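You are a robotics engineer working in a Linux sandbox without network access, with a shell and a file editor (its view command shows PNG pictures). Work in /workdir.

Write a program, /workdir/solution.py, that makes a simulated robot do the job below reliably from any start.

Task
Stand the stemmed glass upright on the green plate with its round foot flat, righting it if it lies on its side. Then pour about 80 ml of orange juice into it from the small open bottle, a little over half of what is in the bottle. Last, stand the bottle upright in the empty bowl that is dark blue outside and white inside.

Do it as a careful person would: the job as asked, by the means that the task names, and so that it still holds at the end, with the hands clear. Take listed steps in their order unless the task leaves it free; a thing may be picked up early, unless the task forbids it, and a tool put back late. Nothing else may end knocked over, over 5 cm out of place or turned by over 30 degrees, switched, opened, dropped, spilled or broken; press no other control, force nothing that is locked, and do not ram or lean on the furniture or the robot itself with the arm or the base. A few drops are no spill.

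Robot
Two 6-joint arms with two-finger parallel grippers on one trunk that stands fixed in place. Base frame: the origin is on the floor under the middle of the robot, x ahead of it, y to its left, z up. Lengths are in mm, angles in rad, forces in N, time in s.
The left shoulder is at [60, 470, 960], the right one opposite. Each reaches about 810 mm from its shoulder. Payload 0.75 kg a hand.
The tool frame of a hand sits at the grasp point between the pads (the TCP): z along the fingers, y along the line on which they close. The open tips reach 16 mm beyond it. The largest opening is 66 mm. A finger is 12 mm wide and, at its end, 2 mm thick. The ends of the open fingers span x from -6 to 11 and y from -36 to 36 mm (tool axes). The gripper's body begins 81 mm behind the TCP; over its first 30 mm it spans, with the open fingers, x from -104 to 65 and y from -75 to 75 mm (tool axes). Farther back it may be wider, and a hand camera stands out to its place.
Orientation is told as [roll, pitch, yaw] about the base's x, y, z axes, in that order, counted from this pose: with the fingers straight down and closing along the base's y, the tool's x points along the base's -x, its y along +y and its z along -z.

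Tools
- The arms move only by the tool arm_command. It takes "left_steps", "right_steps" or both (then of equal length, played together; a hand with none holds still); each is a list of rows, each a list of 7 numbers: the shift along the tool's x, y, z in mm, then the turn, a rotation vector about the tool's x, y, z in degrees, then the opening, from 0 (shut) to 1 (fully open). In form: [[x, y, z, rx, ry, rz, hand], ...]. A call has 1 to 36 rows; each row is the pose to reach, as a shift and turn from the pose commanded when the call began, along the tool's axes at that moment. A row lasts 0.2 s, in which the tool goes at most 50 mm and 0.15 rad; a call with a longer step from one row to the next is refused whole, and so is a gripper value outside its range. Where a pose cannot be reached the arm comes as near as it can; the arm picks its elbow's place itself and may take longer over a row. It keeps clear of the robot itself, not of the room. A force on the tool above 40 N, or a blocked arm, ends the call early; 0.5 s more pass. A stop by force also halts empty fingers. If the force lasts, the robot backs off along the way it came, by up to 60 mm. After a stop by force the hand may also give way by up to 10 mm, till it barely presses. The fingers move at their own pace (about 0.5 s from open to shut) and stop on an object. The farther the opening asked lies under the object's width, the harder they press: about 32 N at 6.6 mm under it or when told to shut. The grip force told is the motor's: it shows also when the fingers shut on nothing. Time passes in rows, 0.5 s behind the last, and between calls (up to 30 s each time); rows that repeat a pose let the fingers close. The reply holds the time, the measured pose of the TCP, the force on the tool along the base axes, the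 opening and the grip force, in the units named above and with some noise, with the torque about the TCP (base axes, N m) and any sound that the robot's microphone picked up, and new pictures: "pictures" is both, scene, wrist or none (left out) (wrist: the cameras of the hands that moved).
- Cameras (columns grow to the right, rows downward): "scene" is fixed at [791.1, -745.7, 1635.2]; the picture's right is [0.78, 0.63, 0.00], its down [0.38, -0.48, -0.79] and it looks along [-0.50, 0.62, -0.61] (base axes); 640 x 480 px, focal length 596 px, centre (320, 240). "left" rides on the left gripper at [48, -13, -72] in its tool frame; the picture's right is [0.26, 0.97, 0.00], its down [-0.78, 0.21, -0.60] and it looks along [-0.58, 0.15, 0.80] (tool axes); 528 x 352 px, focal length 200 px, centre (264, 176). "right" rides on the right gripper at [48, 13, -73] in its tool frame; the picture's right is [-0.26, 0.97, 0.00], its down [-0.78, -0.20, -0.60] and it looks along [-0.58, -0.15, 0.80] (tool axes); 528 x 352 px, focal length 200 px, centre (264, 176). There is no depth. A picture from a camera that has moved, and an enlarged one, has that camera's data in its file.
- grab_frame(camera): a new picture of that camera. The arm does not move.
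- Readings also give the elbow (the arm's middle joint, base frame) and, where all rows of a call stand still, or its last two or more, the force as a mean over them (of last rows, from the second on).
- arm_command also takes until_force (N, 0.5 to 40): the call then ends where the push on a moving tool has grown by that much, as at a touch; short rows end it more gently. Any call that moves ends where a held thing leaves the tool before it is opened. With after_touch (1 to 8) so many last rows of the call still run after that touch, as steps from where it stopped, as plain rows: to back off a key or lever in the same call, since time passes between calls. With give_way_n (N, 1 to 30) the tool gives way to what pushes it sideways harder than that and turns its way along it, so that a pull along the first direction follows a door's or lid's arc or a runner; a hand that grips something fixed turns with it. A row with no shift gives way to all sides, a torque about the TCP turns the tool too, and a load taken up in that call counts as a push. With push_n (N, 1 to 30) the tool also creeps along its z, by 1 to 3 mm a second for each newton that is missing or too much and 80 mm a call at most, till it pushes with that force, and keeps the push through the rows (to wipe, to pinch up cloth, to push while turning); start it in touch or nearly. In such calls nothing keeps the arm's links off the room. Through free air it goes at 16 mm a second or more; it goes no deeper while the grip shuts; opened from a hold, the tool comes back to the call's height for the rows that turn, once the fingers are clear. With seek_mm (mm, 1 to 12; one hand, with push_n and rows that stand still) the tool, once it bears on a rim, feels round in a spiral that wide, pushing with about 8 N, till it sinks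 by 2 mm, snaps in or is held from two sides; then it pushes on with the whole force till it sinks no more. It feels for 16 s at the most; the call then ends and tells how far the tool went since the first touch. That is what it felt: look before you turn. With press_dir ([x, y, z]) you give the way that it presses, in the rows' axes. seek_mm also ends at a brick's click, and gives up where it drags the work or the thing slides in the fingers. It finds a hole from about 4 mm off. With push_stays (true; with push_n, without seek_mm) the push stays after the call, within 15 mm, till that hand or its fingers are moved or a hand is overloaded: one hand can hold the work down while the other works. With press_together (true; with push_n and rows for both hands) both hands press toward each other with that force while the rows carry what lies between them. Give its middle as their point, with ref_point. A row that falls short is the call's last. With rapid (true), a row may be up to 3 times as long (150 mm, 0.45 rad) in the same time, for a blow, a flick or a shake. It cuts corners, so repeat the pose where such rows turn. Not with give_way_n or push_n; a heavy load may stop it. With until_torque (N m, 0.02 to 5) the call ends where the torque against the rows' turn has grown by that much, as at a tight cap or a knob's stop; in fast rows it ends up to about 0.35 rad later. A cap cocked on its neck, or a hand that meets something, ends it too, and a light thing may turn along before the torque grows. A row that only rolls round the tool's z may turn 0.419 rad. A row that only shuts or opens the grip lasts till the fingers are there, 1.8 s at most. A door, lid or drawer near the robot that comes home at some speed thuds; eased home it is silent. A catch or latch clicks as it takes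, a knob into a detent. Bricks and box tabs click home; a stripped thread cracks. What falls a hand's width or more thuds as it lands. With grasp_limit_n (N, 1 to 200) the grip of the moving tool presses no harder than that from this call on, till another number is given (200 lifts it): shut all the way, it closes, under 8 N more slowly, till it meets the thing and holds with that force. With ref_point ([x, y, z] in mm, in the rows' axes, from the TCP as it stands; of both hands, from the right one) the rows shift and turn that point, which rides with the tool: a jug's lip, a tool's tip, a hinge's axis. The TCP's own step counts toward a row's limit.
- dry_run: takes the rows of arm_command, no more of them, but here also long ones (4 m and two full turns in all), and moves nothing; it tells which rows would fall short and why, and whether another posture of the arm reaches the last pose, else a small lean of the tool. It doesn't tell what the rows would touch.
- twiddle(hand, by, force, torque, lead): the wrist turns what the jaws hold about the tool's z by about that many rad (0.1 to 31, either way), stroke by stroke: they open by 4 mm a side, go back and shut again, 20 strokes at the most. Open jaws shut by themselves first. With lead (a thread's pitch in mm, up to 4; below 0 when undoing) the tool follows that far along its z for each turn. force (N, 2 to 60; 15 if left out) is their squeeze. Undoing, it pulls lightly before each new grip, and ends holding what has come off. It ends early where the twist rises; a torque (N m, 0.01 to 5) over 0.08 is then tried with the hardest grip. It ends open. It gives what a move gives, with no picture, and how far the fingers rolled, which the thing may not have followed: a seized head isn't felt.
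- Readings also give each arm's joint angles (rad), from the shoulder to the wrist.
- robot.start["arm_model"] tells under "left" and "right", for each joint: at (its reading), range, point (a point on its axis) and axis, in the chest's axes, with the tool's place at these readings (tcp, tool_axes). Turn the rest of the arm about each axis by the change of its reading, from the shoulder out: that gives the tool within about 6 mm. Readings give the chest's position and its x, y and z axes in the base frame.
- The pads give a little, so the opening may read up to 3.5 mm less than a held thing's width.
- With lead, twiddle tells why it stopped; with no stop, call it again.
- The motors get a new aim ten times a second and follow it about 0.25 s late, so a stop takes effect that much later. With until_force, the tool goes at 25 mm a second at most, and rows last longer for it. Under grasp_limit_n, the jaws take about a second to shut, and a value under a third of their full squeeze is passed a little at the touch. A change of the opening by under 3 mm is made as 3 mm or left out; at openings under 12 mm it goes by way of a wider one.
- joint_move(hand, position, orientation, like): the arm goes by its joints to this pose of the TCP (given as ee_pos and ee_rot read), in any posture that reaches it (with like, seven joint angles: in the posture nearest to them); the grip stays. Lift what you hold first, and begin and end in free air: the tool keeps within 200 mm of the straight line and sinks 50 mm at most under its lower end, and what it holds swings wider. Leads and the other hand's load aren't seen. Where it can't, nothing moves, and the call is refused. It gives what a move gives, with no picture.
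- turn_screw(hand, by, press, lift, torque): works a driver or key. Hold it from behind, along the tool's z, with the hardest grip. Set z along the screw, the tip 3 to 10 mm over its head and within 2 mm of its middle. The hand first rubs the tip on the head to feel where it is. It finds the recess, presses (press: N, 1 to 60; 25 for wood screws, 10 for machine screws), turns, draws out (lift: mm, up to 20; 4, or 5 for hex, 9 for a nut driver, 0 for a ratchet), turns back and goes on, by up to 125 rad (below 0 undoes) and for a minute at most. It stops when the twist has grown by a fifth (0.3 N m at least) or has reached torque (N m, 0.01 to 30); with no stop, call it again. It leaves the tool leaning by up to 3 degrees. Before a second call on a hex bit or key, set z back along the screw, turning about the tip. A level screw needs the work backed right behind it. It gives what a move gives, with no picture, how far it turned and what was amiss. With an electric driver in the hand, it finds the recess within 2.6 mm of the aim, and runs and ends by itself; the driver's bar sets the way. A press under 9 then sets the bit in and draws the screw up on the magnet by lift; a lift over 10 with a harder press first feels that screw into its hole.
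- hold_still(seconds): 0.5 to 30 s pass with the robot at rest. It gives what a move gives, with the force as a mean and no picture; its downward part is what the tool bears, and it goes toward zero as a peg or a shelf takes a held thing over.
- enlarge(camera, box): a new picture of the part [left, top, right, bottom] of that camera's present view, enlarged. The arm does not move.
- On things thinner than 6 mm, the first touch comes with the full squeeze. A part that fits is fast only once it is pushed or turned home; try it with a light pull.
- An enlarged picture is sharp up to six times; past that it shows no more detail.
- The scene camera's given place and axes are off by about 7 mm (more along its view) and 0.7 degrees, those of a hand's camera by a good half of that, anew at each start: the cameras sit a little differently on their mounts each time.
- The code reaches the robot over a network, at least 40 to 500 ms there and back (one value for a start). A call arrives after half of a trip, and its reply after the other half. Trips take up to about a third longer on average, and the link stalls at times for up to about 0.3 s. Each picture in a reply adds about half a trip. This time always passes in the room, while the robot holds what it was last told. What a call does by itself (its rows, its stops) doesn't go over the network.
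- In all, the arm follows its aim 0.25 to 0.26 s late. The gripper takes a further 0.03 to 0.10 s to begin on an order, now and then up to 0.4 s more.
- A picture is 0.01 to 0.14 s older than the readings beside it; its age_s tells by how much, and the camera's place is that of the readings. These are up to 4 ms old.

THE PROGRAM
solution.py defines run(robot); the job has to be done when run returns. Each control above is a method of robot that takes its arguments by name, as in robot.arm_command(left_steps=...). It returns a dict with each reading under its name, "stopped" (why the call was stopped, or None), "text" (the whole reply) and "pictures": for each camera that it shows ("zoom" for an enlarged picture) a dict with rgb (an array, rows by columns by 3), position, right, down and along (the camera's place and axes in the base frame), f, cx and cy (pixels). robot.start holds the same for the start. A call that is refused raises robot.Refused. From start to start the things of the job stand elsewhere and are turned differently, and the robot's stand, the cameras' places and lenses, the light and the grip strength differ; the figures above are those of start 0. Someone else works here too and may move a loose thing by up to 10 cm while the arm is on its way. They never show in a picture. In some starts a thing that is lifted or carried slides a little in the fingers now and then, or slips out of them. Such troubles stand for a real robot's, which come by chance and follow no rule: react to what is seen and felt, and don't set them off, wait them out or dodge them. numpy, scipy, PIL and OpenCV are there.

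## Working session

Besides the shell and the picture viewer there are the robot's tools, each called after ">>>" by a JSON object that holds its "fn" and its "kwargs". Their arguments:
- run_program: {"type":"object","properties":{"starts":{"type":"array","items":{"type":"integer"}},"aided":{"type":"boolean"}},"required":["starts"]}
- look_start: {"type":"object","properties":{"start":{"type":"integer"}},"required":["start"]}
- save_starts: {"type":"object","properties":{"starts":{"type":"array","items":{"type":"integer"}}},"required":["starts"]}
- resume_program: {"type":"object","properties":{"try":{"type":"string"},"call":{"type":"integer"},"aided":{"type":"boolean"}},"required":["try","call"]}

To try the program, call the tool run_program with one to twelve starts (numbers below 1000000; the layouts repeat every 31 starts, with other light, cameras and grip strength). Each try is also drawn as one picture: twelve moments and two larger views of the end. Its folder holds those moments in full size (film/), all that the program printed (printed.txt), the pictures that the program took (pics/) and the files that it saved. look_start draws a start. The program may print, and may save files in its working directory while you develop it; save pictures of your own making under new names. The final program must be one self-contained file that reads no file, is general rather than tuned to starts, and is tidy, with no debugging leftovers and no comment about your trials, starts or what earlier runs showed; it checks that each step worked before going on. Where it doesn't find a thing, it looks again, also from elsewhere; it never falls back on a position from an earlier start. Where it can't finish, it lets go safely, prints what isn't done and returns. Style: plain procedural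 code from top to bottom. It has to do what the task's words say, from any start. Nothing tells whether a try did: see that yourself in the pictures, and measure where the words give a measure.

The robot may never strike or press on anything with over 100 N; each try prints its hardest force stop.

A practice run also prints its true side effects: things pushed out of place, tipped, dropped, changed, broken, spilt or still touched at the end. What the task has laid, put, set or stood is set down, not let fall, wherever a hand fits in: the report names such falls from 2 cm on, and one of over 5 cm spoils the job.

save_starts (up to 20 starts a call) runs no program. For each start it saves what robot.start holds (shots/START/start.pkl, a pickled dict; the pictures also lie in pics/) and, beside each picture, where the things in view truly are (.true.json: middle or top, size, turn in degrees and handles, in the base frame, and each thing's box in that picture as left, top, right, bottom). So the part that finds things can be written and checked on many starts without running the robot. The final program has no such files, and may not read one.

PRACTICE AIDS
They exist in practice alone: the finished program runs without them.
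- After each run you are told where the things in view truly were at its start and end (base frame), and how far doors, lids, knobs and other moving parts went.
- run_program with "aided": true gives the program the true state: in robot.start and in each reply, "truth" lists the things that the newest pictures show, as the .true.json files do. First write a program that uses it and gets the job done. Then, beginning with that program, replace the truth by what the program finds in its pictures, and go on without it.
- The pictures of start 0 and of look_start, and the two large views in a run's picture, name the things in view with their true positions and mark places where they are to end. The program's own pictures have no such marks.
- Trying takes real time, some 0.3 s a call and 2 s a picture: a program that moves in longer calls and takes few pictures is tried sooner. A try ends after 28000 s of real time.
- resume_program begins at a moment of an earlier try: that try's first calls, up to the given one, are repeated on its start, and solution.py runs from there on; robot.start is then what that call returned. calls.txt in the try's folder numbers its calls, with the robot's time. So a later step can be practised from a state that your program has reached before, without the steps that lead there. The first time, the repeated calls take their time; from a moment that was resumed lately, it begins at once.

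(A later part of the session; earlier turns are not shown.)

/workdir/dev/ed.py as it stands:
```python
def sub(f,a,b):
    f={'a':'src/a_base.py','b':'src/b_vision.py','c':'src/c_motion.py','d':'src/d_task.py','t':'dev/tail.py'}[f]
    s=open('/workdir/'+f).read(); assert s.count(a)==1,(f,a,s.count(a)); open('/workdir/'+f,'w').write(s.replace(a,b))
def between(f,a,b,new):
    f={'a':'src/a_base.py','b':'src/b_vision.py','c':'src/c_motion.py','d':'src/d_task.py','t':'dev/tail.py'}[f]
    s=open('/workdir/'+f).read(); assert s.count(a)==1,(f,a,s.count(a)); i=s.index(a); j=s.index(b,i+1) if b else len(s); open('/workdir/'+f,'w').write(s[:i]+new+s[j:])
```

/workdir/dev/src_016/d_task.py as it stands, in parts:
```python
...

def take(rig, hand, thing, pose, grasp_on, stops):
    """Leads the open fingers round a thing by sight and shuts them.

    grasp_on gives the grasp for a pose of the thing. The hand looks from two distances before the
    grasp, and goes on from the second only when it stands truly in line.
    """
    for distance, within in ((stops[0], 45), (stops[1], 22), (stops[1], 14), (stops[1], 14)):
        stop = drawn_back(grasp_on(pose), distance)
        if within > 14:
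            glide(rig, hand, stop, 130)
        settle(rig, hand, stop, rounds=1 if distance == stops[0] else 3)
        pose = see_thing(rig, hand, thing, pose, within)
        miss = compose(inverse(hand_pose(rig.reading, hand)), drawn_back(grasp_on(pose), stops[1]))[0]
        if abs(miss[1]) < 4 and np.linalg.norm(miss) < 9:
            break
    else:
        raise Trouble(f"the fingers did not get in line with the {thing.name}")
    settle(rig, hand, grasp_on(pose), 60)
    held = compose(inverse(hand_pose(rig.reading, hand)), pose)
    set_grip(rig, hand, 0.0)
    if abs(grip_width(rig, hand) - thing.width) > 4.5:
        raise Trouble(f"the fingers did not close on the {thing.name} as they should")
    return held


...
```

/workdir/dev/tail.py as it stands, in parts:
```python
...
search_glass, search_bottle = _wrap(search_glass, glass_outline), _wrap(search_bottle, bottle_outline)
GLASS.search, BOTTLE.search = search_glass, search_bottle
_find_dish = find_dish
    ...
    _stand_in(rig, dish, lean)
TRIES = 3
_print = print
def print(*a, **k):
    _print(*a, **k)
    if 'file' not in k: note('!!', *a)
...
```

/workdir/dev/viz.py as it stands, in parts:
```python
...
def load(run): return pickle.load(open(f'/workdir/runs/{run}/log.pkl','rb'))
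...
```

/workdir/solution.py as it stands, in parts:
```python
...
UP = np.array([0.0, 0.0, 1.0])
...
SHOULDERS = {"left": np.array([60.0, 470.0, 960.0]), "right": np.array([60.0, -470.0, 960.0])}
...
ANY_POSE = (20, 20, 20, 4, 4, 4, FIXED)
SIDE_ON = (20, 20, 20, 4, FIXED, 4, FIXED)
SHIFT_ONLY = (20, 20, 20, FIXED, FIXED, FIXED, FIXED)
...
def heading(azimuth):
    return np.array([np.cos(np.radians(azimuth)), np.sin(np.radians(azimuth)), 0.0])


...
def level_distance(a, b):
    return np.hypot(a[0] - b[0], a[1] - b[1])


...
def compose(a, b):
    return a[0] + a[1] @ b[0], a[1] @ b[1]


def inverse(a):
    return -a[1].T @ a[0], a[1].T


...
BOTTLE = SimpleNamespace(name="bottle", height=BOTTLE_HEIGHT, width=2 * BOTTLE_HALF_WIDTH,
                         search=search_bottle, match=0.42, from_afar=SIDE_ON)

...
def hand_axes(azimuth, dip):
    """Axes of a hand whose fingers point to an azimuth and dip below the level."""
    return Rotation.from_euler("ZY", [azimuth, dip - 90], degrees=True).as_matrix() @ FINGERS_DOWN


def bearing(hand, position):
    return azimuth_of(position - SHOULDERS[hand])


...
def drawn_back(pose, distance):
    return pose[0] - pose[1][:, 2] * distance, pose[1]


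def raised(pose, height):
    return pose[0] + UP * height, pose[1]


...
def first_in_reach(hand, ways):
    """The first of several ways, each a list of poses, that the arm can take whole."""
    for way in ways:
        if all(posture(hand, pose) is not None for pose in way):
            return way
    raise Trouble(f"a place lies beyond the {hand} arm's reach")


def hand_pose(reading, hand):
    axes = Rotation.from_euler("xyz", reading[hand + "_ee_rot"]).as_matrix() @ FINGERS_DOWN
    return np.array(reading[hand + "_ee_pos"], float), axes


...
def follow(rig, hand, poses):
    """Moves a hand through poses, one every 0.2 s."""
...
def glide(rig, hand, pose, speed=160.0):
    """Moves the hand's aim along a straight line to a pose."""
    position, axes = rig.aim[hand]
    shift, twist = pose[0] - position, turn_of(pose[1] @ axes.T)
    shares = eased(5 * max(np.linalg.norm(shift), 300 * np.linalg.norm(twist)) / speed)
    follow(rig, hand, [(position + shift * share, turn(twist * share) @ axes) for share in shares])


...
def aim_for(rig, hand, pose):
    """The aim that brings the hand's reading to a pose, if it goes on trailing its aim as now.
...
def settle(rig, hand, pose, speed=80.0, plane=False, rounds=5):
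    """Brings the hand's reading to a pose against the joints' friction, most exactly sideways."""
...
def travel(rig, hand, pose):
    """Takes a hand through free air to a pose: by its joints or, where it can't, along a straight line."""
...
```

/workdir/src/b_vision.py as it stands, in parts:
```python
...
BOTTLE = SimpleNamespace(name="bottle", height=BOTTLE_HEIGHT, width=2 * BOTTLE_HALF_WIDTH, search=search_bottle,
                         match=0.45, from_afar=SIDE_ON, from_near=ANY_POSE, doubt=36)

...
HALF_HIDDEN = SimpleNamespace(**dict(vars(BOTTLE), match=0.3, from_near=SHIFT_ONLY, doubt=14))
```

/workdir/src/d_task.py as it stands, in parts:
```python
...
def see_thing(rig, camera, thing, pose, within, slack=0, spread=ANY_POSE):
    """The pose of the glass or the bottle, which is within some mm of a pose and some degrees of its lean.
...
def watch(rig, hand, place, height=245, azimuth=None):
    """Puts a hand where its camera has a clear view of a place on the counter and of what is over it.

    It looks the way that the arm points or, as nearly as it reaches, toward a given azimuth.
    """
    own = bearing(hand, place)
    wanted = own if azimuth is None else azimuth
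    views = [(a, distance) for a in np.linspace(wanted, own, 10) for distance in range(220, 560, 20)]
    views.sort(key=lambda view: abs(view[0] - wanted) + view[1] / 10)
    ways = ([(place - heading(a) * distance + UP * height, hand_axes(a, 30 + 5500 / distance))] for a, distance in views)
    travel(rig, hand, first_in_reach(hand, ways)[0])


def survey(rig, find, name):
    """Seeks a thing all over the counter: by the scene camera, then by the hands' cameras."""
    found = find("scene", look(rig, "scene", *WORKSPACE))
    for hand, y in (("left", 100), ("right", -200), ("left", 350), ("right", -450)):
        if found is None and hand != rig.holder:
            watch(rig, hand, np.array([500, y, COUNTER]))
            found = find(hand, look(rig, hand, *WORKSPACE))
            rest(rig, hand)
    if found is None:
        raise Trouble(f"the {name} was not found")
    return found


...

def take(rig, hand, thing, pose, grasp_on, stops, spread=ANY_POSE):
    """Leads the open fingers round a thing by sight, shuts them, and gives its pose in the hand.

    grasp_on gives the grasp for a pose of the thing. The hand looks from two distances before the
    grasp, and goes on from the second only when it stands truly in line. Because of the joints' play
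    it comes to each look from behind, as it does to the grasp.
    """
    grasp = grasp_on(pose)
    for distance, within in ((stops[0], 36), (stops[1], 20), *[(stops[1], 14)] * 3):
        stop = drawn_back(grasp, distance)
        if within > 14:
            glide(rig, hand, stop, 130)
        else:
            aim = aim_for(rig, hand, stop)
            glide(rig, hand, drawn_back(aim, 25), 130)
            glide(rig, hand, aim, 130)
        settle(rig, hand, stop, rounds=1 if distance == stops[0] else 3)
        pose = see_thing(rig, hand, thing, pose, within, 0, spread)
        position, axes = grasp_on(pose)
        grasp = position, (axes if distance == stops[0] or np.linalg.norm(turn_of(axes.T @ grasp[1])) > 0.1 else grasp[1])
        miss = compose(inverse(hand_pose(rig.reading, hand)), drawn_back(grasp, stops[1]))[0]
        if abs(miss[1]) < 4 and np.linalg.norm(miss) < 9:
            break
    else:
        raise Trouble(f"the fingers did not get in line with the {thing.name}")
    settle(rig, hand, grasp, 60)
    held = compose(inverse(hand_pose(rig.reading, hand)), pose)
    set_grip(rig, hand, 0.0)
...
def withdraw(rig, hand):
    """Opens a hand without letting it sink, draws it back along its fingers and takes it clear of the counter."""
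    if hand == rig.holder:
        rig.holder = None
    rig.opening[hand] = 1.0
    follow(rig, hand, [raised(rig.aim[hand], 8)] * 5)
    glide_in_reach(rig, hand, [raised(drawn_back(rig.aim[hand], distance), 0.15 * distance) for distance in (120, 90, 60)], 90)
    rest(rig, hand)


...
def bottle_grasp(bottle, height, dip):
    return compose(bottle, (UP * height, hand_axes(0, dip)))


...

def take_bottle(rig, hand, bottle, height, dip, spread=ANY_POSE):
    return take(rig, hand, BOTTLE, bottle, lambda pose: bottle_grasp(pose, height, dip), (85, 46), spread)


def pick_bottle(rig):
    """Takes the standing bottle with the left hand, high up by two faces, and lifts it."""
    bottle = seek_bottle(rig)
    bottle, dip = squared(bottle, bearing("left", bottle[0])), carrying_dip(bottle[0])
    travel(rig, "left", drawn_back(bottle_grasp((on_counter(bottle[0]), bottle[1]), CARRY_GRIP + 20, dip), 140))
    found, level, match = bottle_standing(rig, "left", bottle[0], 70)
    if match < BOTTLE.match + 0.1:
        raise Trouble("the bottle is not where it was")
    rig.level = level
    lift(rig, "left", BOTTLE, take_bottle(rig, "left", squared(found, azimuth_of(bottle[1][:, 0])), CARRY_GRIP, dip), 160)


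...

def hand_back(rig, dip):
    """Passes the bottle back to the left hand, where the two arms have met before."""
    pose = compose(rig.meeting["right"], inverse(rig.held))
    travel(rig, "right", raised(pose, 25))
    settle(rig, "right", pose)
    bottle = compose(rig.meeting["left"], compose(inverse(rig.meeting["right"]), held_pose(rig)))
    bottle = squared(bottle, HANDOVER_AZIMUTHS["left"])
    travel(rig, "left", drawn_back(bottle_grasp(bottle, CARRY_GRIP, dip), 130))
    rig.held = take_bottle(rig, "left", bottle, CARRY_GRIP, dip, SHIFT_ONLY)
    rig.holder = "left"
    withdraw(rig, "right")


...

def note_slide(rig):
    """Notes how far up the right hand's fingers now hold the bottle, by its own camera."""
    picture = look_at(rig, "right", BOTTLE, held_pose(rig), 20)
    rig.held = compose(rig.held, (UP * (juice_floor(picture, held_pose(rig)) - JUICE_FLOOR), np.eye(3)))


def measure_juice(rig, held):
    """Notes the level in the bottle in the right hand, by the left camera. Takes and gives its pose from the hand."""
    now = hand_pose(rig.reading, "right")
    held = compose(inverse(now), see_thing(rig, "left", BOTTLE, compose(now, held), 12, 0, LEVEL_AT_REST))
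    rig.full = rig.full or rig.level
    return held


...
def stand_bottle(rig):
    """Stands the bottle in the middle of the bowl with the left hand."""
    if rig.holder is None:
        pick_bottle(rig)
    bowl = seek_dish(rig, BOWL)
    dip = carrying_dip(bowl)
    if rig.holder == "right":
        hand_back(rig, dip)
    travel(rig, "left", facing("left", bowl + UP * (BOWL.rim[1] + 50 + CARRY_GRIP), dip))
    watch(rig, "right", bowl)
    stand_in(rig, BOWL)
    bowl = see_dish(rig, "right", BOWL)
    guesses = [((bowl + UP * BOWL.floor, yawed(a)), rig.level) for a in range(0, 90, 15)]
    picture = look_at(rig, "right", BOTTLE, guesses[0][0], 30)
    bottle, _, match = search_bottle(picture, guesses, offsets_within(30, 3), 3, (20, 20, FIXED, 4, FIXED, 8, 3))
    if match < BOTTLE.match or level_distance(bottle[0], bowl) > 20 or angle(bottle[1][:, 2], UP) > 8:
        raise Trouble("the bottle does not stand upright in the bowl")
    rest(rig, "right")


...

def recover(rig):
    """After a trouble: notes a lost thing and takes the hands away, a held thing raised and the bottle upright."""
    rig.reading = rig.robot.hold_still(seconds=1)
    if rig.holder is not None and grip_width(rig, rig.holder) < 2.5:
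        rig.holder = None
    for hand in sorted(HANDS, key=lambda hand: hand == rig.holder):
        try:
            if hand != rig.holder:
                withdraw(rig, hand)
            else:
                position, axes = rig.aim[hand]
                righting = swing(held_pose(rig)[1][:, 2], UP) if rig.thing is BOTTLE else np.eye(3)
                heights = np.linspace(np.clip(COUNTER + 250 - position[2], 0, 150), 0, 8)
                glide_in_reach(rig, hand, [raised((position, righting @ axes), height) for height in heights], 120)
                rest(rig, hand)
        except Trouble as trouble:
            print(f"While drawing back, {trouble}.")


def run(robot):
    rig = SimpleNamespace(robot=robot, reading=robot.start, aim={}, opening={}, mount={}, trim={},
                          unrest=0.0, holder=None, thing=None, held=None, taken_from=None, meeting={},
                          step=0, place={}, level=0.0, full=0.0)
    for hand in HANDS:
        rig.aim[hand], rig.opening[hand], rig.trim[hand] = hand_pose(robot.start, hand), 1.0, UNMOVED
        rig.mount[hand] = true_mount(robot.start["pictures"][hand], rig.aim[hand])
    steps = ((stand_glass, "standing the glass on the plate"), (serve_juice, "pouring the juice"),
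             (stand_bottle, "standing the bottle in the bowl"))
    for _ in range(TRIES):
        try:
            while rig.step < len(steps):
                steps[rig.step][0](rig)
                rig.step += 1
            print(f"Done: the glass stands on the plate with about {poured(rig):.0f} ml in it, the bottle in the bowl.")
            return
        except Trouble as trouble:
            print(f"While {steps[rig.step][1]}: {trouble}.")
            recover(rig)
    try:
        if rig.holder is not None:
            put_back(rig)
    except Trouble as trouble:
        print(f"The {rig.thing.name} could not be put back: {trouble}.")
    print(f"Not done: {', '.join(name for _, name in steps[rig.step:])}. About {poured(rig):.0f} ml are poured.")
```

```bash
cd /workdir && python - <<'E'
exec(open('/workdir/dev/ed.py').read())
sub('b','match=0.45, from_afar=SIDE_ON','match=0.42, from_afar=SIDE_ON')
sub('t','GLASS.search, BOTTLE.search = search_glass, search_bottle','GLASS.search, BOTTLE.search, HALF_HIDDEN.search = search_glass, search_bottle, search_bottle')
sub('d','def take(rig, hand, thing, pose, grasp_on, stops, spread=ANY_POSE):','def take(rig, hand, thing, pose, grasp_on, stops):')
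between('d','    for distance, within in ((stops[0], 36)','        position, axes = grasp_on(pose)','''    for looks, (distance, within) in enumerate([(stops[0], thing.doubt), (stops[1], 20)] + [(stops[1], 14)] * 3):
        stop = drawn_back(grasp, distance)
        if looks < 2:
            glide(rig, hand, stop, 130)
        else:
            aim = aim_for(rig, hand, stop)
            glide(rig, hand, drawn_back(aim, 25), 130)
            glide(rig, hand, aim, 130)
        settle(rig, hand, stop, rounds=3 if looks else 1)
        pose = see_thing(rig, hand, thing, pose, min(within, thing.doubt), 0, thing.from_near)
''')
sub('d','(axes if distance == stops[0] or np','(axes if looks == 0 or np')
between('d','def take_bottle(','def pick_bottle','''def take_bottle(rig, hand, bottle, height, dip, thing=BOTTLE):
    return take(rig, hand, thing, bottle, lambda pose: bottle_grasp(pose, height, dip), (85, 46))


''')
sub('d','CARRY_GRIP, dip, SHIFT_ONLY)','CARRY_GRIP, dip, HALF_HIDDEN)')
sub('d','''    pose = compose(rig.meeting["right"], inverse(rig.held))
''','''    note_slide(rig)
    pose = compose(rig.meeting["right"], inverse(rig.held))
''')
# note_slide moves up, before its first use
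s=open('src/d_task.py').read()
i=s.index('def note_slide(rig):'); j=s.index('def measure_juice')
blk=s[i:j]; s=s[:i]+s[j:]
s=s.replace('def hand_back(rig, dip):',blk+'def hand_back(rig, dip):')
open('src/d_task.py','w').write(s)
sub('d','    if match < BOTTLE.match or level_distance(bottle[0], bowl) > 20','    if match < HALF_HIDDEN.match or level_distance(bottle[0], bowl) > 20')
sub('d','''    follow(rig, hand, [raised(rig.aim[hand], 8)] * 5)
''','''    pressing = hand_pose(rig.reading, hand)[0][2] - rig.aim[hand][0][2]
    follow(rig, hand, [raised(rig.aim[hand], max(pressing + 16, 8))] * 5)
''')
between('d','''    It looks the way that the arm points or''','def survey','''    It looks the way that the arm points or, as nearly as it reaches, toward a given azimuth.
    After a trouble it looks from elsewhere: from higher up, or from farther round to its own side.
    """
    higher, farther_round = ((0, 0), (45, 0), (0, 20), (70, 12))[rig.troubles % 4]
    own = bearing(hand, place)
    wanted = own - farther_round * np.sign(SHOULDERS[hand][1]) if azimuth is None else azimuth
    views = [(a, distance) for a in np.linspace(wanted, own, 10) for distance in range(220, 560, 20)]
    views.sort(key=lambda view: abs(view[0] - wanted) + view[1] / 10)
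    ways = ([(place - heading(a) * distance + UP * (height + higher), hand_axes(a, 30 + (5500 + 45 * higher) / distance))]
            for a, distance in views)
    travel(rig, hand, first_in_reach(hand, ways)[0])


''')
sub('d','step=0, place={}','step=0, troubles=0, place={}')
sub('d','''                rig.step += 1
''','''                rig.step, rig.troubles = rig.step + 1, 0
''')
sub('d','''            recover(rig)
    try:''','''            rig.troubles += 1
            recover(rig)
    try:''')
sub('t','TRIES = 3','TRIES = 4')
E
./build.sh dev/tail.py && python -c "import ast;ast.parse(open('solution.py').read())"; python - <<'E'
import json,glob,os
for s in range(31):
    f=glob.glob(f'/workdir/shots/{s}/**/*scene*.true.json',recursive=True)
    if not f: print(s,'-'); continue
    t=json.load(open(f[0])); t=t if isinstance(t,list) else t.get('things',t)
    d={x['name']:x for x in t}
    print(s,*[(n.split()[-1],[int(v) for v in d[n]['centre'][:2]],d[n].get('tilt')) if n=='coupe glass' else (n.split()[-1],[int(v) for v in d[n]['centre'][:2]]) for n in ('coupe glass','side plate','juice bottle','cereal bowl') if n in d])
E
```

```text
1355 solution.py
0 ('glass', [467, -332], 84) ('plate', [456, -103]) ('bottle', [449, 324]) ('bowl', [493, 145])
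1 ('glass', [474, -345], 77) ('plate', [448, -182]) ('bottle', [452, 269]) ('bowl', [456, 80])
2 ('glass', [517, -382], 84) ('plate', [548, -180]) ('bottle', [460, 274]) ('bowl', [565, 60])
3 ('glass', [522, -370], 81) ('plate', [551, -269]) ('bottle', [531, 203]) ('bowl', [556, -11])
4 ('glass', [486, -342], 76) ('plate', [501, -182]) ('bottle', [379, 214]) ('bowl', [515, 110])
5 ('glass', [481, -444], 84) ('plate', [514, -257]) ('bottle', [374, 174]) ('bowl', [515, 10])
6 ('glass', [480, -309], 81) ('plate', [471, -198]) ('bottle', [437, 321]) ('bowl', [517, 74])
7 ('glass', [467, -332], 84) ('plate', [458, -121]) ('bottle', [419, 245]) ('bowl', [515, 110])
8 ('glass', [467, -332], 84) ('plate', [459, -132]) ('bottle', [430, 276]) ('bowl', [515, 110])
9 ('glass', [417, -382], 84) ('plate', [427, -177]) ('bottle', [347, 209]) ('bowl', [485, 81])
10 ('glass', [534, -397], 76) ('plate', [555, -237]) ('bottle', [497, 263]) ('bowl', [528, 86])
11 ('glass', [456, -419], 81) ('plate', [461, -308]) ('bottle', [377, 153]) ('bowl', [515, 10])
12 ('glass', [534, -363], 81) ('plate', [505, -264]) ('bottle', [511, 200]) ('bowl', [565, 60])
13 ('glass', [429, -367], 81) ('plate', [442, -256]) ('bottle', [366, 193]) ('bowl', [410, -39])
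14 ('glass', [501, -350], 76) ('plate', [510, -191]) ('bottle', [506, 319]) ('bowl', [442, 140])
15 -
16 ('glass', [417, -382], 84) ('plate', [436, -190]) ('bottle', [349, 245]) ('bowl', [465, 60])
17 ('glass', [417, -382], 84) ('plate', [458, -194]) ('bottle', [349, 239]) ('bowl', [485, 73])
18 ('glass', [471, -340], 77) ('plate', [466, -172]) ('bottle', [467, 286]) ('bowl', [534, 147])
19 ('glass', [488, -338], 77) ('plate', [479, -165]) ('bottle', [453, 320]) ('bowl', [471, 135])
20 ('glass', [421, -356], 81) ('plate', [453, -261]) ('bottle', [348, 168]) ('bowl', [508, 119])
21 ('glass', [481, -440], 77) ('plate', [437, -279]) ('bottle', [410, 170]) ('bowl', [515, 10])
22 ('glass', [417, -382], 84) ('plate', [448, -170]) ('bottle', [347, 163]) ('bowl', [467, 106])
23 ('glass', [430, -394], 76) ('plate', [474, -238]) ('bottle', [471, 180]) ('bowl', [365, 42])
24 ('glass', [524, -362], 81) ('plate', [522, -250]) ('bottle', [478, 195]) ('bowl', [478, -11])
25 ('glass', [517, -382], 84) ('plate', [491, -184]) ('bottle', [556, 222]) ('bowl', [565, 60])
26 ('glass', [473, -342], 77) ('plate', [467, -166]) ('bottle', [476, 267]) ('bowl', [496, 122])
27 ('glass', [417, -382], 84) ('plate', [410, -180]) ('bottle', [411, 209]) ('bowl', [425, 48])
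28 ('glass', [467, -332], 84) ('plate', [484, -102]) ('bottle', [380, 278]) ('bowl', [537, 133])
29 ('glass', [477, -335], 84) ('plate', [480, -149]) ('bottle', [463, 266]) ('bowl', [538, 96])
30 ('glass', [467, -332], 84) ('plate', [496, -109]) ('bottle', [395, 305]) ('bowl', [467, 130])
```

>>> {"fn": "run_program", "kwargs": {"starts": [0,5,6,7,8,9,10,12,14,16,17,18], "aided": true}}

```text
start 0: the program ran to its end; ended at 329 s after 203 calls; force stops 0; side effects: none; picture: runs/026_start0/film.png
truly, at the start (base frame, mm): coupe glass middle [467.0, -332.0, 948.0], turned -160.0 degrees; side plate middle [456.0, -103.0, 910.0], turned 75.0 degrees; juice bottle middle [449.0, 324.0, 964.0], turned 115.0 degrees; cereal bowl middle [493.0, 145.0, 934.0], turned -136.0 degrees; lid middle [480.0, -480.0, 1007.0], turned -90.0 degrees; tea tin middle [480.0, -480.0, 956.0], turned -90.0 degrees; bottle cap middle [570.0, 290.0, 908.0], turned -90.0 degrees
truly, at the end (base frame, mm): coupe glass middle [457.0, -103.0, 983.0], turned -155.0 degrees; side plate middle [456.0, -103.0, 910.0], turned 75.0 degrees; juice bottle middle [494.0, 142.0, 972.0], turned 52.0 degrees; cereal bowl middle [493.0, 145.0, 934.0], turned -136.0 degrees; lid middle [480.0, -480.0, 1007.0], turned -90.0 degrees; tea tin middle [480.0, -480.0, 956.0], turned -90.0 degrees; bottle cap middle [570.0, 290.0, 908.0], turned -90.0 degrees
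truly, parts that move: spray head slides from 0 (shut) to 150 (open) mm: -0 at the start, -0 to -0 on the way, -0 at the end; top drawer slides from 0 (shut) to 475 (open) mm: 0 at the start, 0 to 0 on the way, 0 at the end; toaster browning dial turns from 0 (shut) to 250 (open) degrees: 100 at the start, 100 to 100 on the way, 100 at the end
Done: the glass stands on the plate with about 85 ml in it, the bottle in the bowl.

start 5: the program ran to its end; ended at 268 s after 190 calls; force stops 0; side effects: bottle tipped; spilled 120 ml or g; bottle was dropped, not set down; something was spilt; picture: runs/026_start5/film.png
truly, at the start (base frame, mm): coupe glass middle [481.0, -444.0, 948.0], turned -44.0 degrees; side plate middle [514.0, -257.0, 910.0], turned 53.0 degrees; juice bottle middle [374.0, 174.0, 964.0], turned -93.0 degrees; cereal bowl middle [515.0, 10.0, 934.0], turned -90.0 degrees; lid middle [480.0, -580.0, 1007.0], turned -90.0 degrees; tea tin middle [480.0, -580.0, 956.0], turned -90.0 degrees; tea towel middle [483.0, 720.0, 903.0], its own corners [[369.0, 553.0, 901.0], [374.0, 555.0, 903.0], [373.0, 562.0, 904.0], [373.0, 566.0, 906.0]], 27% lying open
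truly, at the end (base frame, mm): coupe glass middle [515.0, -259.0, 983.0], turned -144.0 degrees; side plate middle [514.0, -257.0, 910.0], turned 53.0 degrees; juice bottle middle [349.0, -236.0, 24.0], turned 145.0 degrees; cereal bowl middle [515.0, 10.0, 934.0], turned -90.0 degrees; lid middle [480.0, -580.0, 1007.0], turned -90.0 degrees; bottle cap middle [570.0, 190.0, 908.0], turned -90.0 degrees
truly, parts that move: spray rocker turns from 12 (shut) to 0 (open) degrees: 0 at the start, 0 to 0 on the way, 0 at the end; pause button slides from 3 (shut) to 0 (open) mm: -0 at the start, -0 to -0 on the way, -0 at the end; spray head slides from 0 (shut) to 150 (open) mm: -0 at the start, -0 to -0 on the way, -0 at the end; tap spout turns from -29 (shut) to 75 (open) degrees: -29.3 at the start, -29.3 to -29.3 on the way, -29.3 at the end
While pouring the juice: the left arm did not get through: stopped (left hand): the held thing left the tool; the commanded pose is now the measured one.
While pouring the juice: the bottle was not found.
While pouring the juice: a place lies beyond the left arm's reach.
While pouring the juice: the bottle was not found.
Not done: pouring the juice, standing the bottle in the bowl. About 0 ml are poured.

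start 6: the program ran to its end; ended at 368 s after 217 calls; force stops 0; side effects: none; picture: runs/026_start6/film.png
truly, at the start (base frame, mm): coupe glass middle [480.0, -309.0, 952.0], turned -90.0 degrees; side plate middle [471.0, -198.0, 910.0], turned -104.0 degrees; juice bottle middle [437.0, 321.0, 964.0], turned 63.0 degrees; cereal bowl middle [517.0, 74.0, 934.0], turned 97.0 degrees; lid middle [480.0, -480.0, 1007.0], turned -90.0 degrees; tea tin middle [480.0, -480.0, 956.0], turned -90.0 degrees; bottle cap middle [570.0, 290.0, 908.0], turned -90.0 degrees
truly, at the end (base frame, mm): coupe glass middle [472.0, -198.0, 983.0], turned -147.0 degrees; side plate middle [471.0, -198.0, 910.0], turned -104.0 degrees; juice bottle middle [518.0, 72.0, 972.0], turned 51.0 degrees; cereal bowl middle [517.0, 74.0, 934.0], turned 97.0 degrees; lid middle [480.0, -480.0, 1007.0], turned -90.0 degrees; tea tin middle [480.0, -480.0, 956.0], turned -90.0 degrees; bottle cap middle [570.0, 290.0, 908.0], turned -90.0 degrees
truly, parts that move: spray rocker turns from 12 (shut) to 0 (open) degrees: 0 at the start, 0 to 0 on the way, 0 at the end; spray head slides from 0 (shut) to 150 (open) mm: -0 at the start, -0 to -0 on the way, -0 at the end; pause button slides from 3 (shut) to 0 (open) mm: -0 at the start, -0 to -0 on the way, -0 at the end; top drawer slides from 0 (shut) to 475 (open) mm: 0 at the start, 0 to 0 on the way, 0 at the end; toaster browning dial turns from 0 (shut) to 250 (open) degrees: 100 at the start, 100 to 100 on the way, 100 at the end; strainer knob slides from 0 (shut) to 4 (open) mm: 0 at the start, 0 to 0 on the way, 0 at the end
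Done: the glass stands on the plate with about 85 ml in it, the bottle in the bowl.

start 7: the program ran to its end; ended at 373 s after 245 calls; force stops 0; side effects: none; picture: runs/026_start7/film.png
truly, at the start (base frame, mm): coupe glass middle [467.0, -332.0, 948.0], turned -160.0 degrees; side plate middle [458.0, -121.0, 910.0], turned -176.0 degrees; juice bottle middle [419.0, 245.0, 964.0], turned -143.0 degrees; cereal bowl middle [515.0, 110.0, 934.0], turned -90.0 degrees; lid middle [480.0, -480.0, 1007.0], turned -90.0 degrees; tea tin middle [480.0, -480.0, 956.0], turned -90.0 degrees; bottle cap middle [570.0, 290.0, 908.0], turned -90.0 degrees
truly, at the end (base frame, mm): coupe glass middle [461.0, -124.0, 983.0], turned -155.0 degrees; side plate middle [458.0, -121.0, 910.0], turned -176.0 degrees; juice bottle middle [513.0, 107.0, 972.0], turned -129.0 degrees; cereal bowl middle [515.0, 110.0, 934.0], turned -90.0 degrees; lid middle [480.0, -480.0, 1007.0], turned -90.0 degrees; bottle cap middle [570.0, 290.0, 908.0], turned -90.0 degrees
truly, parts that move: spray rocker turns from 12 (shut) to 0 (open) degrees: 0 at the start, 0 to 0 on the way, 0 at the end; spray head slides from 0 (shut) to 150 (open) mm: -0 at the start, -0 to -0 on the way, -0 at the end
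While standing the bottle in the bowl: the fingers did not close on the bottle as they should.
Done: the glass stands on the plate with about 83 ml in it, the bottle in the bowl.

start 8: the program ran to its end; ended at 431 s after 245 calls; force stops 0; side effects: none; picture: runs/026_start8/film.png
truly, at the start (base frame, mm): coupe glass middle [467.0, -332.0, 948.0], turned -160.0 degrees; side plate middle [459.0, -132.0, 910.0], turned 110.0 degrees; juice bottle middle [430.0, 276.0, 964.0], turned -36.0 degrees; cereal bowl middle [515.0, 110.0, 934.0], turned -90.0 degrees; lid middle [480.0, -480.0, 1007.0], turned -90.0 degrees; tea tin middle [480.0, -480.0, 956.0], turned -90.0 degrees; bottle cap middle [570.0, 290.0, 908.0], turned -90.0 degrees
truly, at the end (base frame, mm): coupe glass middle [461.0, -133.0, 983.0], turned -156.0 degrees; side plate middle [459.0, -132.0, 910.0], turned 110.0 degrees; juice bottle middle [515.0, 108.0, 972.0], turned -41.0 degrees; cereal bowl middle [515.0, 110.0, 934.0], turned -90.0 degrees; lid middle [480.0, -480.0, 1007.0], turned -90.0 degrees; tea tin middle [480.0, -480.0, 956.0], turned -90.0 degrees; bottle cap middle [570.0, 290.0, 908.0], turned -90.0 degrees
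truly, parts that move: spray rocker turns from 12 (shut) to 0 (open) degrees: 0 at the start, 0 to 0 on the way, 0 at the end; spray head slides from 0 (shut) to 150 (open) mm: -0 at the start, -0 to -0 on the way, -0 at the end; pause button slides from 3 (shut) to 0 (open) mm: -0 at the start, -0 to -0 on the way, -0 at the end; strainer knob slides from 0 (shut) to 4 (open) mm: 0 at the start, 0 to 0 on the way, 0 at the end
While standing the bottle in the bowl: the fingers did not get in line with the bottle.
Done: the glass stands on the plate with about 82 ml in it, the bottle in the bowl.

start 9: the program ran to its end; ended at 351 s after 208 calls; force stops 0; side effects: none; picture: runs/026_start9/film.png
truly, at the start (base frame, mm): coupe glass middle [417.0, -382.0, 948.0], turned -160.0 degrees; side plate middle [427.0, -177.0, 910.0], turned -41.0 degrees; juice bottle middle [347.0, 209.0, 964.0], turned 22.0 degrees; cereal bowl middle [485.0, 81.0, 934.0], turned 173.0 degrees; lid middle [430.0, -530.0, 1007.0], turned -90.0 degrees; tea tin middle [430.0, -530.0, 956.0], turned -90.0 degrees; bottle cap middle [520.0, 240.0, 908.0], turned -90.0 degrees; tea towel middle [433.0, 770.0, 903.0], its own corners [[319.0, 603.0, 901.0], [324.0, 605.0, 903.0], [323.0, 612.0, 904.0], [323.0, 616.0, 906.0]], 27% lying open; slice of bread middle [666.0, 507.0, 926.0]; slice of bread middle [664.0, 510.0, 913.0]; bread plate middle [665.0, 510.0, 910.0], turned -90.0 degrees; sponge middle [675.0, -439.0, 914.0]
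truly, at the end (base frame, mm): coupe glass middle [429.0, -178.0, 983.0], turned -159.0 degrees; side plate middle [427.0, -177.0, 910.0], turned -41.0 degrees; juice bottle middle [484.0, 79.0, 972.0], turned 50.0 degrees; cereal bowl middle [485.0, 81.0, 934.0], turned 173.0 degrees; lid middle [430.0, -530.0, 1007.0], turned -90.0 degrees; bottle cap middle [520.0, 240.0, 908.0], turned -90.0 degrees; tea tin middle [430.0, -530.0, 956.0], turned -90.0 degrees
truly, parts that move: spray head slides from 0 (shut) to 150 (open) mm: -0 at the start, -0 to -0 on the way, -0 at the end; spray rocker turns from 12 (shut) to 0 (open) degrees: 0 at the start, 0 to 0 on the way, 0 at the end
Done: the glass stands on the plate with about 86 ml in it, the bottle in the bowl.

start 10: the program ran to its end; ended at 667 s after 346 calls; force stops 0; side effects: bottle tipped; spilled 47 ml or g; bottle was dropped, not set down; something was spilt; picture: runs/026_start10/film.png
truly, at the start (base frame, mm): coupe glass middle [534.0, -397.0, 957.0], turned -60.0 degrees; side plate middle [555.0, -237.0, 910.0], turned 23.0 degrees; juice bottle middle [497.0, 263.0, 964.0], turned 151.0 degrees; cereal bowl middle [528.0, 86.0, 934.0], turned 113.0 degrees; lid middle [530.0, -530.0, 1007.0], turned -90.0 degrees; tea tin middle [530.0, -530.0, 956.0], turned -90.0 degrees
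truly, at the end (base frame, mm): coupe glass middle [558.0, -235.0, 983.0], turned -132.0 degrees; side plate middle [555.0, -237.0, 910.0], turned 23.0 degrees; juice bottle middle [-23.0, 430.0, 24.0], turned -131.0 degrees; cereal bowl middle [528.0, 86.0, 934.0], turned 113.0 degrees; lid middle [530.0, -530.0, 1007.0], turned -90.0 degrees
truly, parts that move: spray rocker turns from 12 (shut) to 0 (open) degrees: 0 at the start, 0 to 0 on the way, 0 at the end; spray head slides from 0 (shut) to 150 (open) mm: -0 at the start, -0 to -0 on the way, -0 at the end; top drawer slides from 0 (shut) to 475 (open) mm: 0 at the start, 0 to 0 on the way, 0 at the end; toaster browning dial turns from 0 (shut) to 250 (open) degrees: 100 at the start, 100 to 100 on the way, 100 at the end
While standing the bottle in the bowl: the right arm did not get through: stopped in row 2 (left hand): the held thing left the tool; the commanded pose is now the measured one.
While standing the bottle in the bowl: the bottle was not found.
While standing the bottle in the bowl: the bottle was not found.
While standing the bottle in the bowl: the bottle was not found.
Not done: standing the bottle in the bowl. About 82 ml are poured.

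start 12: the program ran to its end; ended at 408 s after 237 calls; force stops 0; side effects: none; picture: runs/026_start12/film.png
truly, at the start (base frame, mm): coupe glass middle [534.0, -363.0, 952.0], turned -60.0 degrees; side plate middle [505.0, -264.0, 910.0], turned -8.0 degrees; juice bottle middle [511.0, 200.0, 964.0], turned -79.0 degrees; cereal bowl middle [565.0, 60.0, 934.0], turned -90.0 degrees; lid middle [530.0, -530.0, 1007.0], turned -90.0 degrees; tea tin middle [530.0, -530.0, 956.0], turned -90.0 degrees
truly, at the end (base frame, mm): coupe glass middle [508.0, -267.0, 983.0], turned -137.0 degrees; side plate middle [505.0, -264.0, 910.0], turned -8.0 degrees; juice bottle middle [568.0, 61.0, 972.0], turned -130.0 degrees; cereal bowl middle [565.0, 60.0, 934.0], turned -90.0 degrees; lid middle [530.0, -530.0, 1007.0], turned -90.0 degrees
truly, parts that move: spray rocker turns from 12 (shut) to 0 (open) degrees: 0 at the start, 0 to 0 on the way, 0 at the end; spray head slides from 0 (shut) to 150 (open) mm: -0 at the start, -0 to -0 on the way, -0 at the end; toaster browning dial turns from 0 (shut) to 250 (open) degrees: 100 at the start, 100 to 100 on the way, 100 at the end; strainer knob slides from 0 (shut) to 4 (open) mm: 0 at the start, 0 to 0 on the way, 0 at the end
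While standing the bottle in the bowl: the fingers did not close on the bottle as they should.
Done: the glass stands on the plate with about 81 ml in it, the bottle in the bowl.

start 14: the program ran to its end; ended at 442 s after 243 calls; force stops 0; side effects: none; picture: runs/026_start14/film.png
truly, at the start (base frame, mm): coupe glass middle [501.0, -350.0, 958.0], turned -23.0 degrees; side plate middle [510.0, -191.0, 910.0], turned -111.0 degrees; juice bottle middle [506.0, 319.0, 964.0], turned -28.0 degrees; cereal bowl middle [442.0, 140.0, 934.0], turned -32.0 degrees; lid middle [480.0, -480.0, 1007.0], turned -90.0 degrees; tea tin middle [480.0, -480.0, 956.0], turned -90.0 degrees; bottle cap middle [570.0, 290.0, 908.0], turned -90.0 degrees
truly, at the end (base frame, mm): coupe glass middle [513.0, -192.0, 983.0], turned -121.0 degrees; side plate middle [510.0, -191.0, 910.0], turned -110.0 degrees; juice bottle middle [444.0, 139.0, 975.0], turned -37.0 degrees; cereal bowl middle [442.0, 140.0, 934.0], turned -32.0 degrees; lid middle [480.0, -480.0, 1007.0], turned -90.0 degrees; tea tin middle [480.0, -480.0, 956.0], turned -90.0 degrees; bottle cap middle [570.0, 290.0, 908.0], turned -90.0 degrees
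truly, parts that move: spray rocker turns from 12 (shut) to 0 (open) degrees: 0 at the start, 0 to 0 on the way, 0 at the end; pause button slides from 3 (shut) to 0 (open) mm: -0 at the start, -0 to -0 on the way, -0 at the end; spray head slides from 0 (shut) to 150 (open) mm: -0 at the start, -0 to -0 on the way, -0 at the end; tap spout turns from -29 (shut) to 75 (open) degrees: -29.3 at the start, -29.3 to -29.3 on the way, -29.3 at the end; toaster browning dial turns from 0 (shut) to 250 (open) degrees: 100 at the start, 100 to 100 on the way, 100 at the end; top drawer slides from 0 (shut) to 475 (open) mm: 0 at the start, 0 to 0 on the way, 0 at the end; toaster cancel button slides from 0 (shut) to 2 (open) mm: -0 at the start, -0 to -0 on the way, -0 at the end
Done: the glass stands on the plate with about 83 ml in it, the bottle in the bowl.

start 16: the program ran to its end; ended at 416 s after 251 calls; force stops 0; side effects: bottle tipped; bottle is still touched; picture: runs/026_start16/film.png
truly, at the start (base frame, mm): coupe glass middle [417.0, -382.0, 948.0], turned -160.0 degrees; side plate middle [436.0, -190.0, 910.0], turned 20.0 degrees; juice bottle middle [349.0, 245.0, 964.0], turned 110.0 degrees; cereal bowl middle [465.0, 60.0, 934.0], turned -90.0 degrees; lid middle [430.0, -530.0, 1007.0], turned -90.0 degrees; tea tin middle [430.0, -530.0, 956.0], turned -90.0 degrees; bottle cap middle [520.0, 240.0, 908.0], turned -90.0 degrees; tea towel middle [433.0, 770.0, 903.0], its own corners [[319.0, 603.0, 901.0], [324.0, 605.0, 903.0], [323.0, 612.0, 904.0], [323.0, 616.0, 906.0]], 27% lying open; slice of bread middle [666.0, 507.0, 926.0]; slice of bread middle [664.0, 510.0, 913.0]; bread plate middle [665.0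, 510.0, 910.0], turned -90.0 degrees; sponge middle [675.0, -426.0, 914.0]
truly, at the end (base frame, mm): coupe glass middle [439.0, -191.0, 983.0], turned -160.0 degrees; side plate middle [436.0, -190.0, 910.0], turned 20.0 degrees; juice bottle middle [311.0, 82.0, 1073.0], turned 139.0 degrees; cereal bowl middle [465.0, 60.0, 934.0], turned -90.0 degrees; bottle cap middle [520.0, 240.0, 908.0], turned -90.0 degrees; spray rocker middle [747.0, -34.0, 1151.0], turned to 0.0 degrees (shut 12.0, open 0.0)
truly, parts that move: spray rocker turns from 12 (shut) to 0 (open) degrees: 0 at the start, 0 to 0 on the way, 0 at the end; pause button slides from 3 (shut) to 0 (open) mm: -0 at the start, -0 to -0 on the way, -0 at the end; spray head slides from 0 (shut) to 150 (open) mm: -0 at the start, -0 to -0 on the way, -0 at the end; top drawer slides from 0 (shut) to 475 (open) mm: 0 at the start, 0 to 0 on the way, 0 at the end
While standing the bottle in the bowl: the fingers did not close on the bottle as they should.
While standing the bottle in the bowl: the fingers did not close on the bottle as they should.
While standing the bottle in the bowl: the bottle is not where it was.
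While standing the bottle in the bowl: the bottle is not where it was.
The bottle could not be put back: the bottle is not where it was.
Not done: standing the bottle in the bowl. About 78 ml are poured.

start 17: the program ran to its end; ended at 355 s after 208 calls; force stops 0; side effects: none; picture: runs/026_start17/film.png
truly, at the start (base frame, mm): coupe glass middle [417.0, -382.0, 948.0], turned -160.0 degrees; side plate middle [458.0, -194.0, 910.0], turned 26.0 degrees; juice bottle middle [349.0, 239.0, 964.0], turned 51.0 degrees; cereal bowl middle [485.0, 73.0, 934.0], turned -64.0 degrees; lid middle [430.0, -530.0, 1007.0], turned -90.0 degrees; tea tin middle [430.0, -530.0, 956.0], turned -90.0 degrees; bottle cap middle [520.0, 240.0, 908.0], turned -90.0 degrees; tea towel middle [433.0, 770.0, 903.0], its own corners [[319.0, 603.0, 901.0], [324.0, 605.0, 903.0], [323.0, 612.0, 904.0], [323.0, 616.0, 906.0]], 27% lying open; slice of bread middle [666.0, 507.0, 926.0]; slice of bread middle [664.0, 510.0, 913.0]; bread plate middle [665.0, 510.0, 910.0], turned -90.0 degrees
truly, at the end (base frame, mm): coupe glass middle [462.0, -197.0, 983.0], turned -163.0 degrees; side plate middle [458.0, -194.0, 910.0], turned 26.0 degrees; juice bottle middle [485.0, 70.0, 972.0], turned 51.0 degrees; cereal bowl middle [485.0, 73.0, 934.0], turned -64.0 degrees; lid middle [430.0, -530.0, 1007.0], turned -90.0 degrees; tea tin middle [430.0, -530.0, 956.0], turned -90.0 degrees; bottle cap middle [520.0, 240.0, 908.0], turned -90.0 degrees
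truly, parts that move: spray rocker turns from 12 (shut) to 0 (open) degrees: 0 at the start, 0 to 0 on the way, 0 at the end; pause button slides from 3 (shut) to 0 (open) mm: -0 at the start, -0 to -0 on the way, -0 at the end; spray head slides from 0 (shut) to 150 (open) mm: -0 at the start, -0 to -0 on the way, -0 at the end
Done: the glass stands on the plate with about 82 ml in it, the bottle in the bowl.

start 18: the program ran to its end; ended at 343 s after 202 calls; force stops 0; side effects: none; picture: runs/026_start18/film.png
truly, at the start (base frame, mm): coupe glass middle [471.0, -340.0, 957.0], turned -132.0 degrees; side plate middle [466.0, -172.0, 910.0], turned -43.0 degrees; juice bottle middle [467.0, 286.0, 964.0], turned 166.0 degrees; cereal bowl middle [534.0, 147.0, 934.0], turned -171.0 degrees; lid middle [480.0, -480.0, 1007.0], turned -90.0 degrees; tea tin middle [480.0, -480.0, 956.0], turned -90.0 degrees; bottle cap middle [570.0, 290.0, 908.0], turned -90.0 degrees
truly, at the end (base frame, mm): coupe glass middle [467.0, -172.0, 983.0], turned -158.0 degrees; side plate middle [466.0, -172.0, 910.0], turned -43.0 degrees; juice bottle middle [534.0, 145.0, 972.0], turned 144.0 degrees; cereal bowl middle [533.0, 145.0, 934.0], turned -168.0 degrees; lid middle [480.0, -480.0, 1007.0], turned -90.0 degrees; tea tin middle [480.0, -480.0, 956.0], turned -90.0 degrees; bottle cap middle [570.0, 290.0, 908.0], turned -90.0 degrees
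truly, parts that move: spray rocker turns from 12 (shut) to 0 (open) degrees: 0 at the start, 0 to 0 on the way, 0 at the end; pause button slides from 3 (shut) to 0 (open) mm: -0 at the start, -0 to -0 on the way, -0 at the end; spray head slides from 0 (shut) to 150 (open) mm: -0 at the start, -0 to -0 on the way, -0 at the end; toaster browning dial turns from 0 (shut) to 250 (open) degrees: 100 at the start, 100 to 100 on the way, 100 at the end; top drawer slides from 0 (shut) to 475 (open) mm: 0 at the start, 0 to 0 on the way, 0 at the end
Done: the glass stands on the plate with about 82 ml in it, the bottle in the bowl.
```

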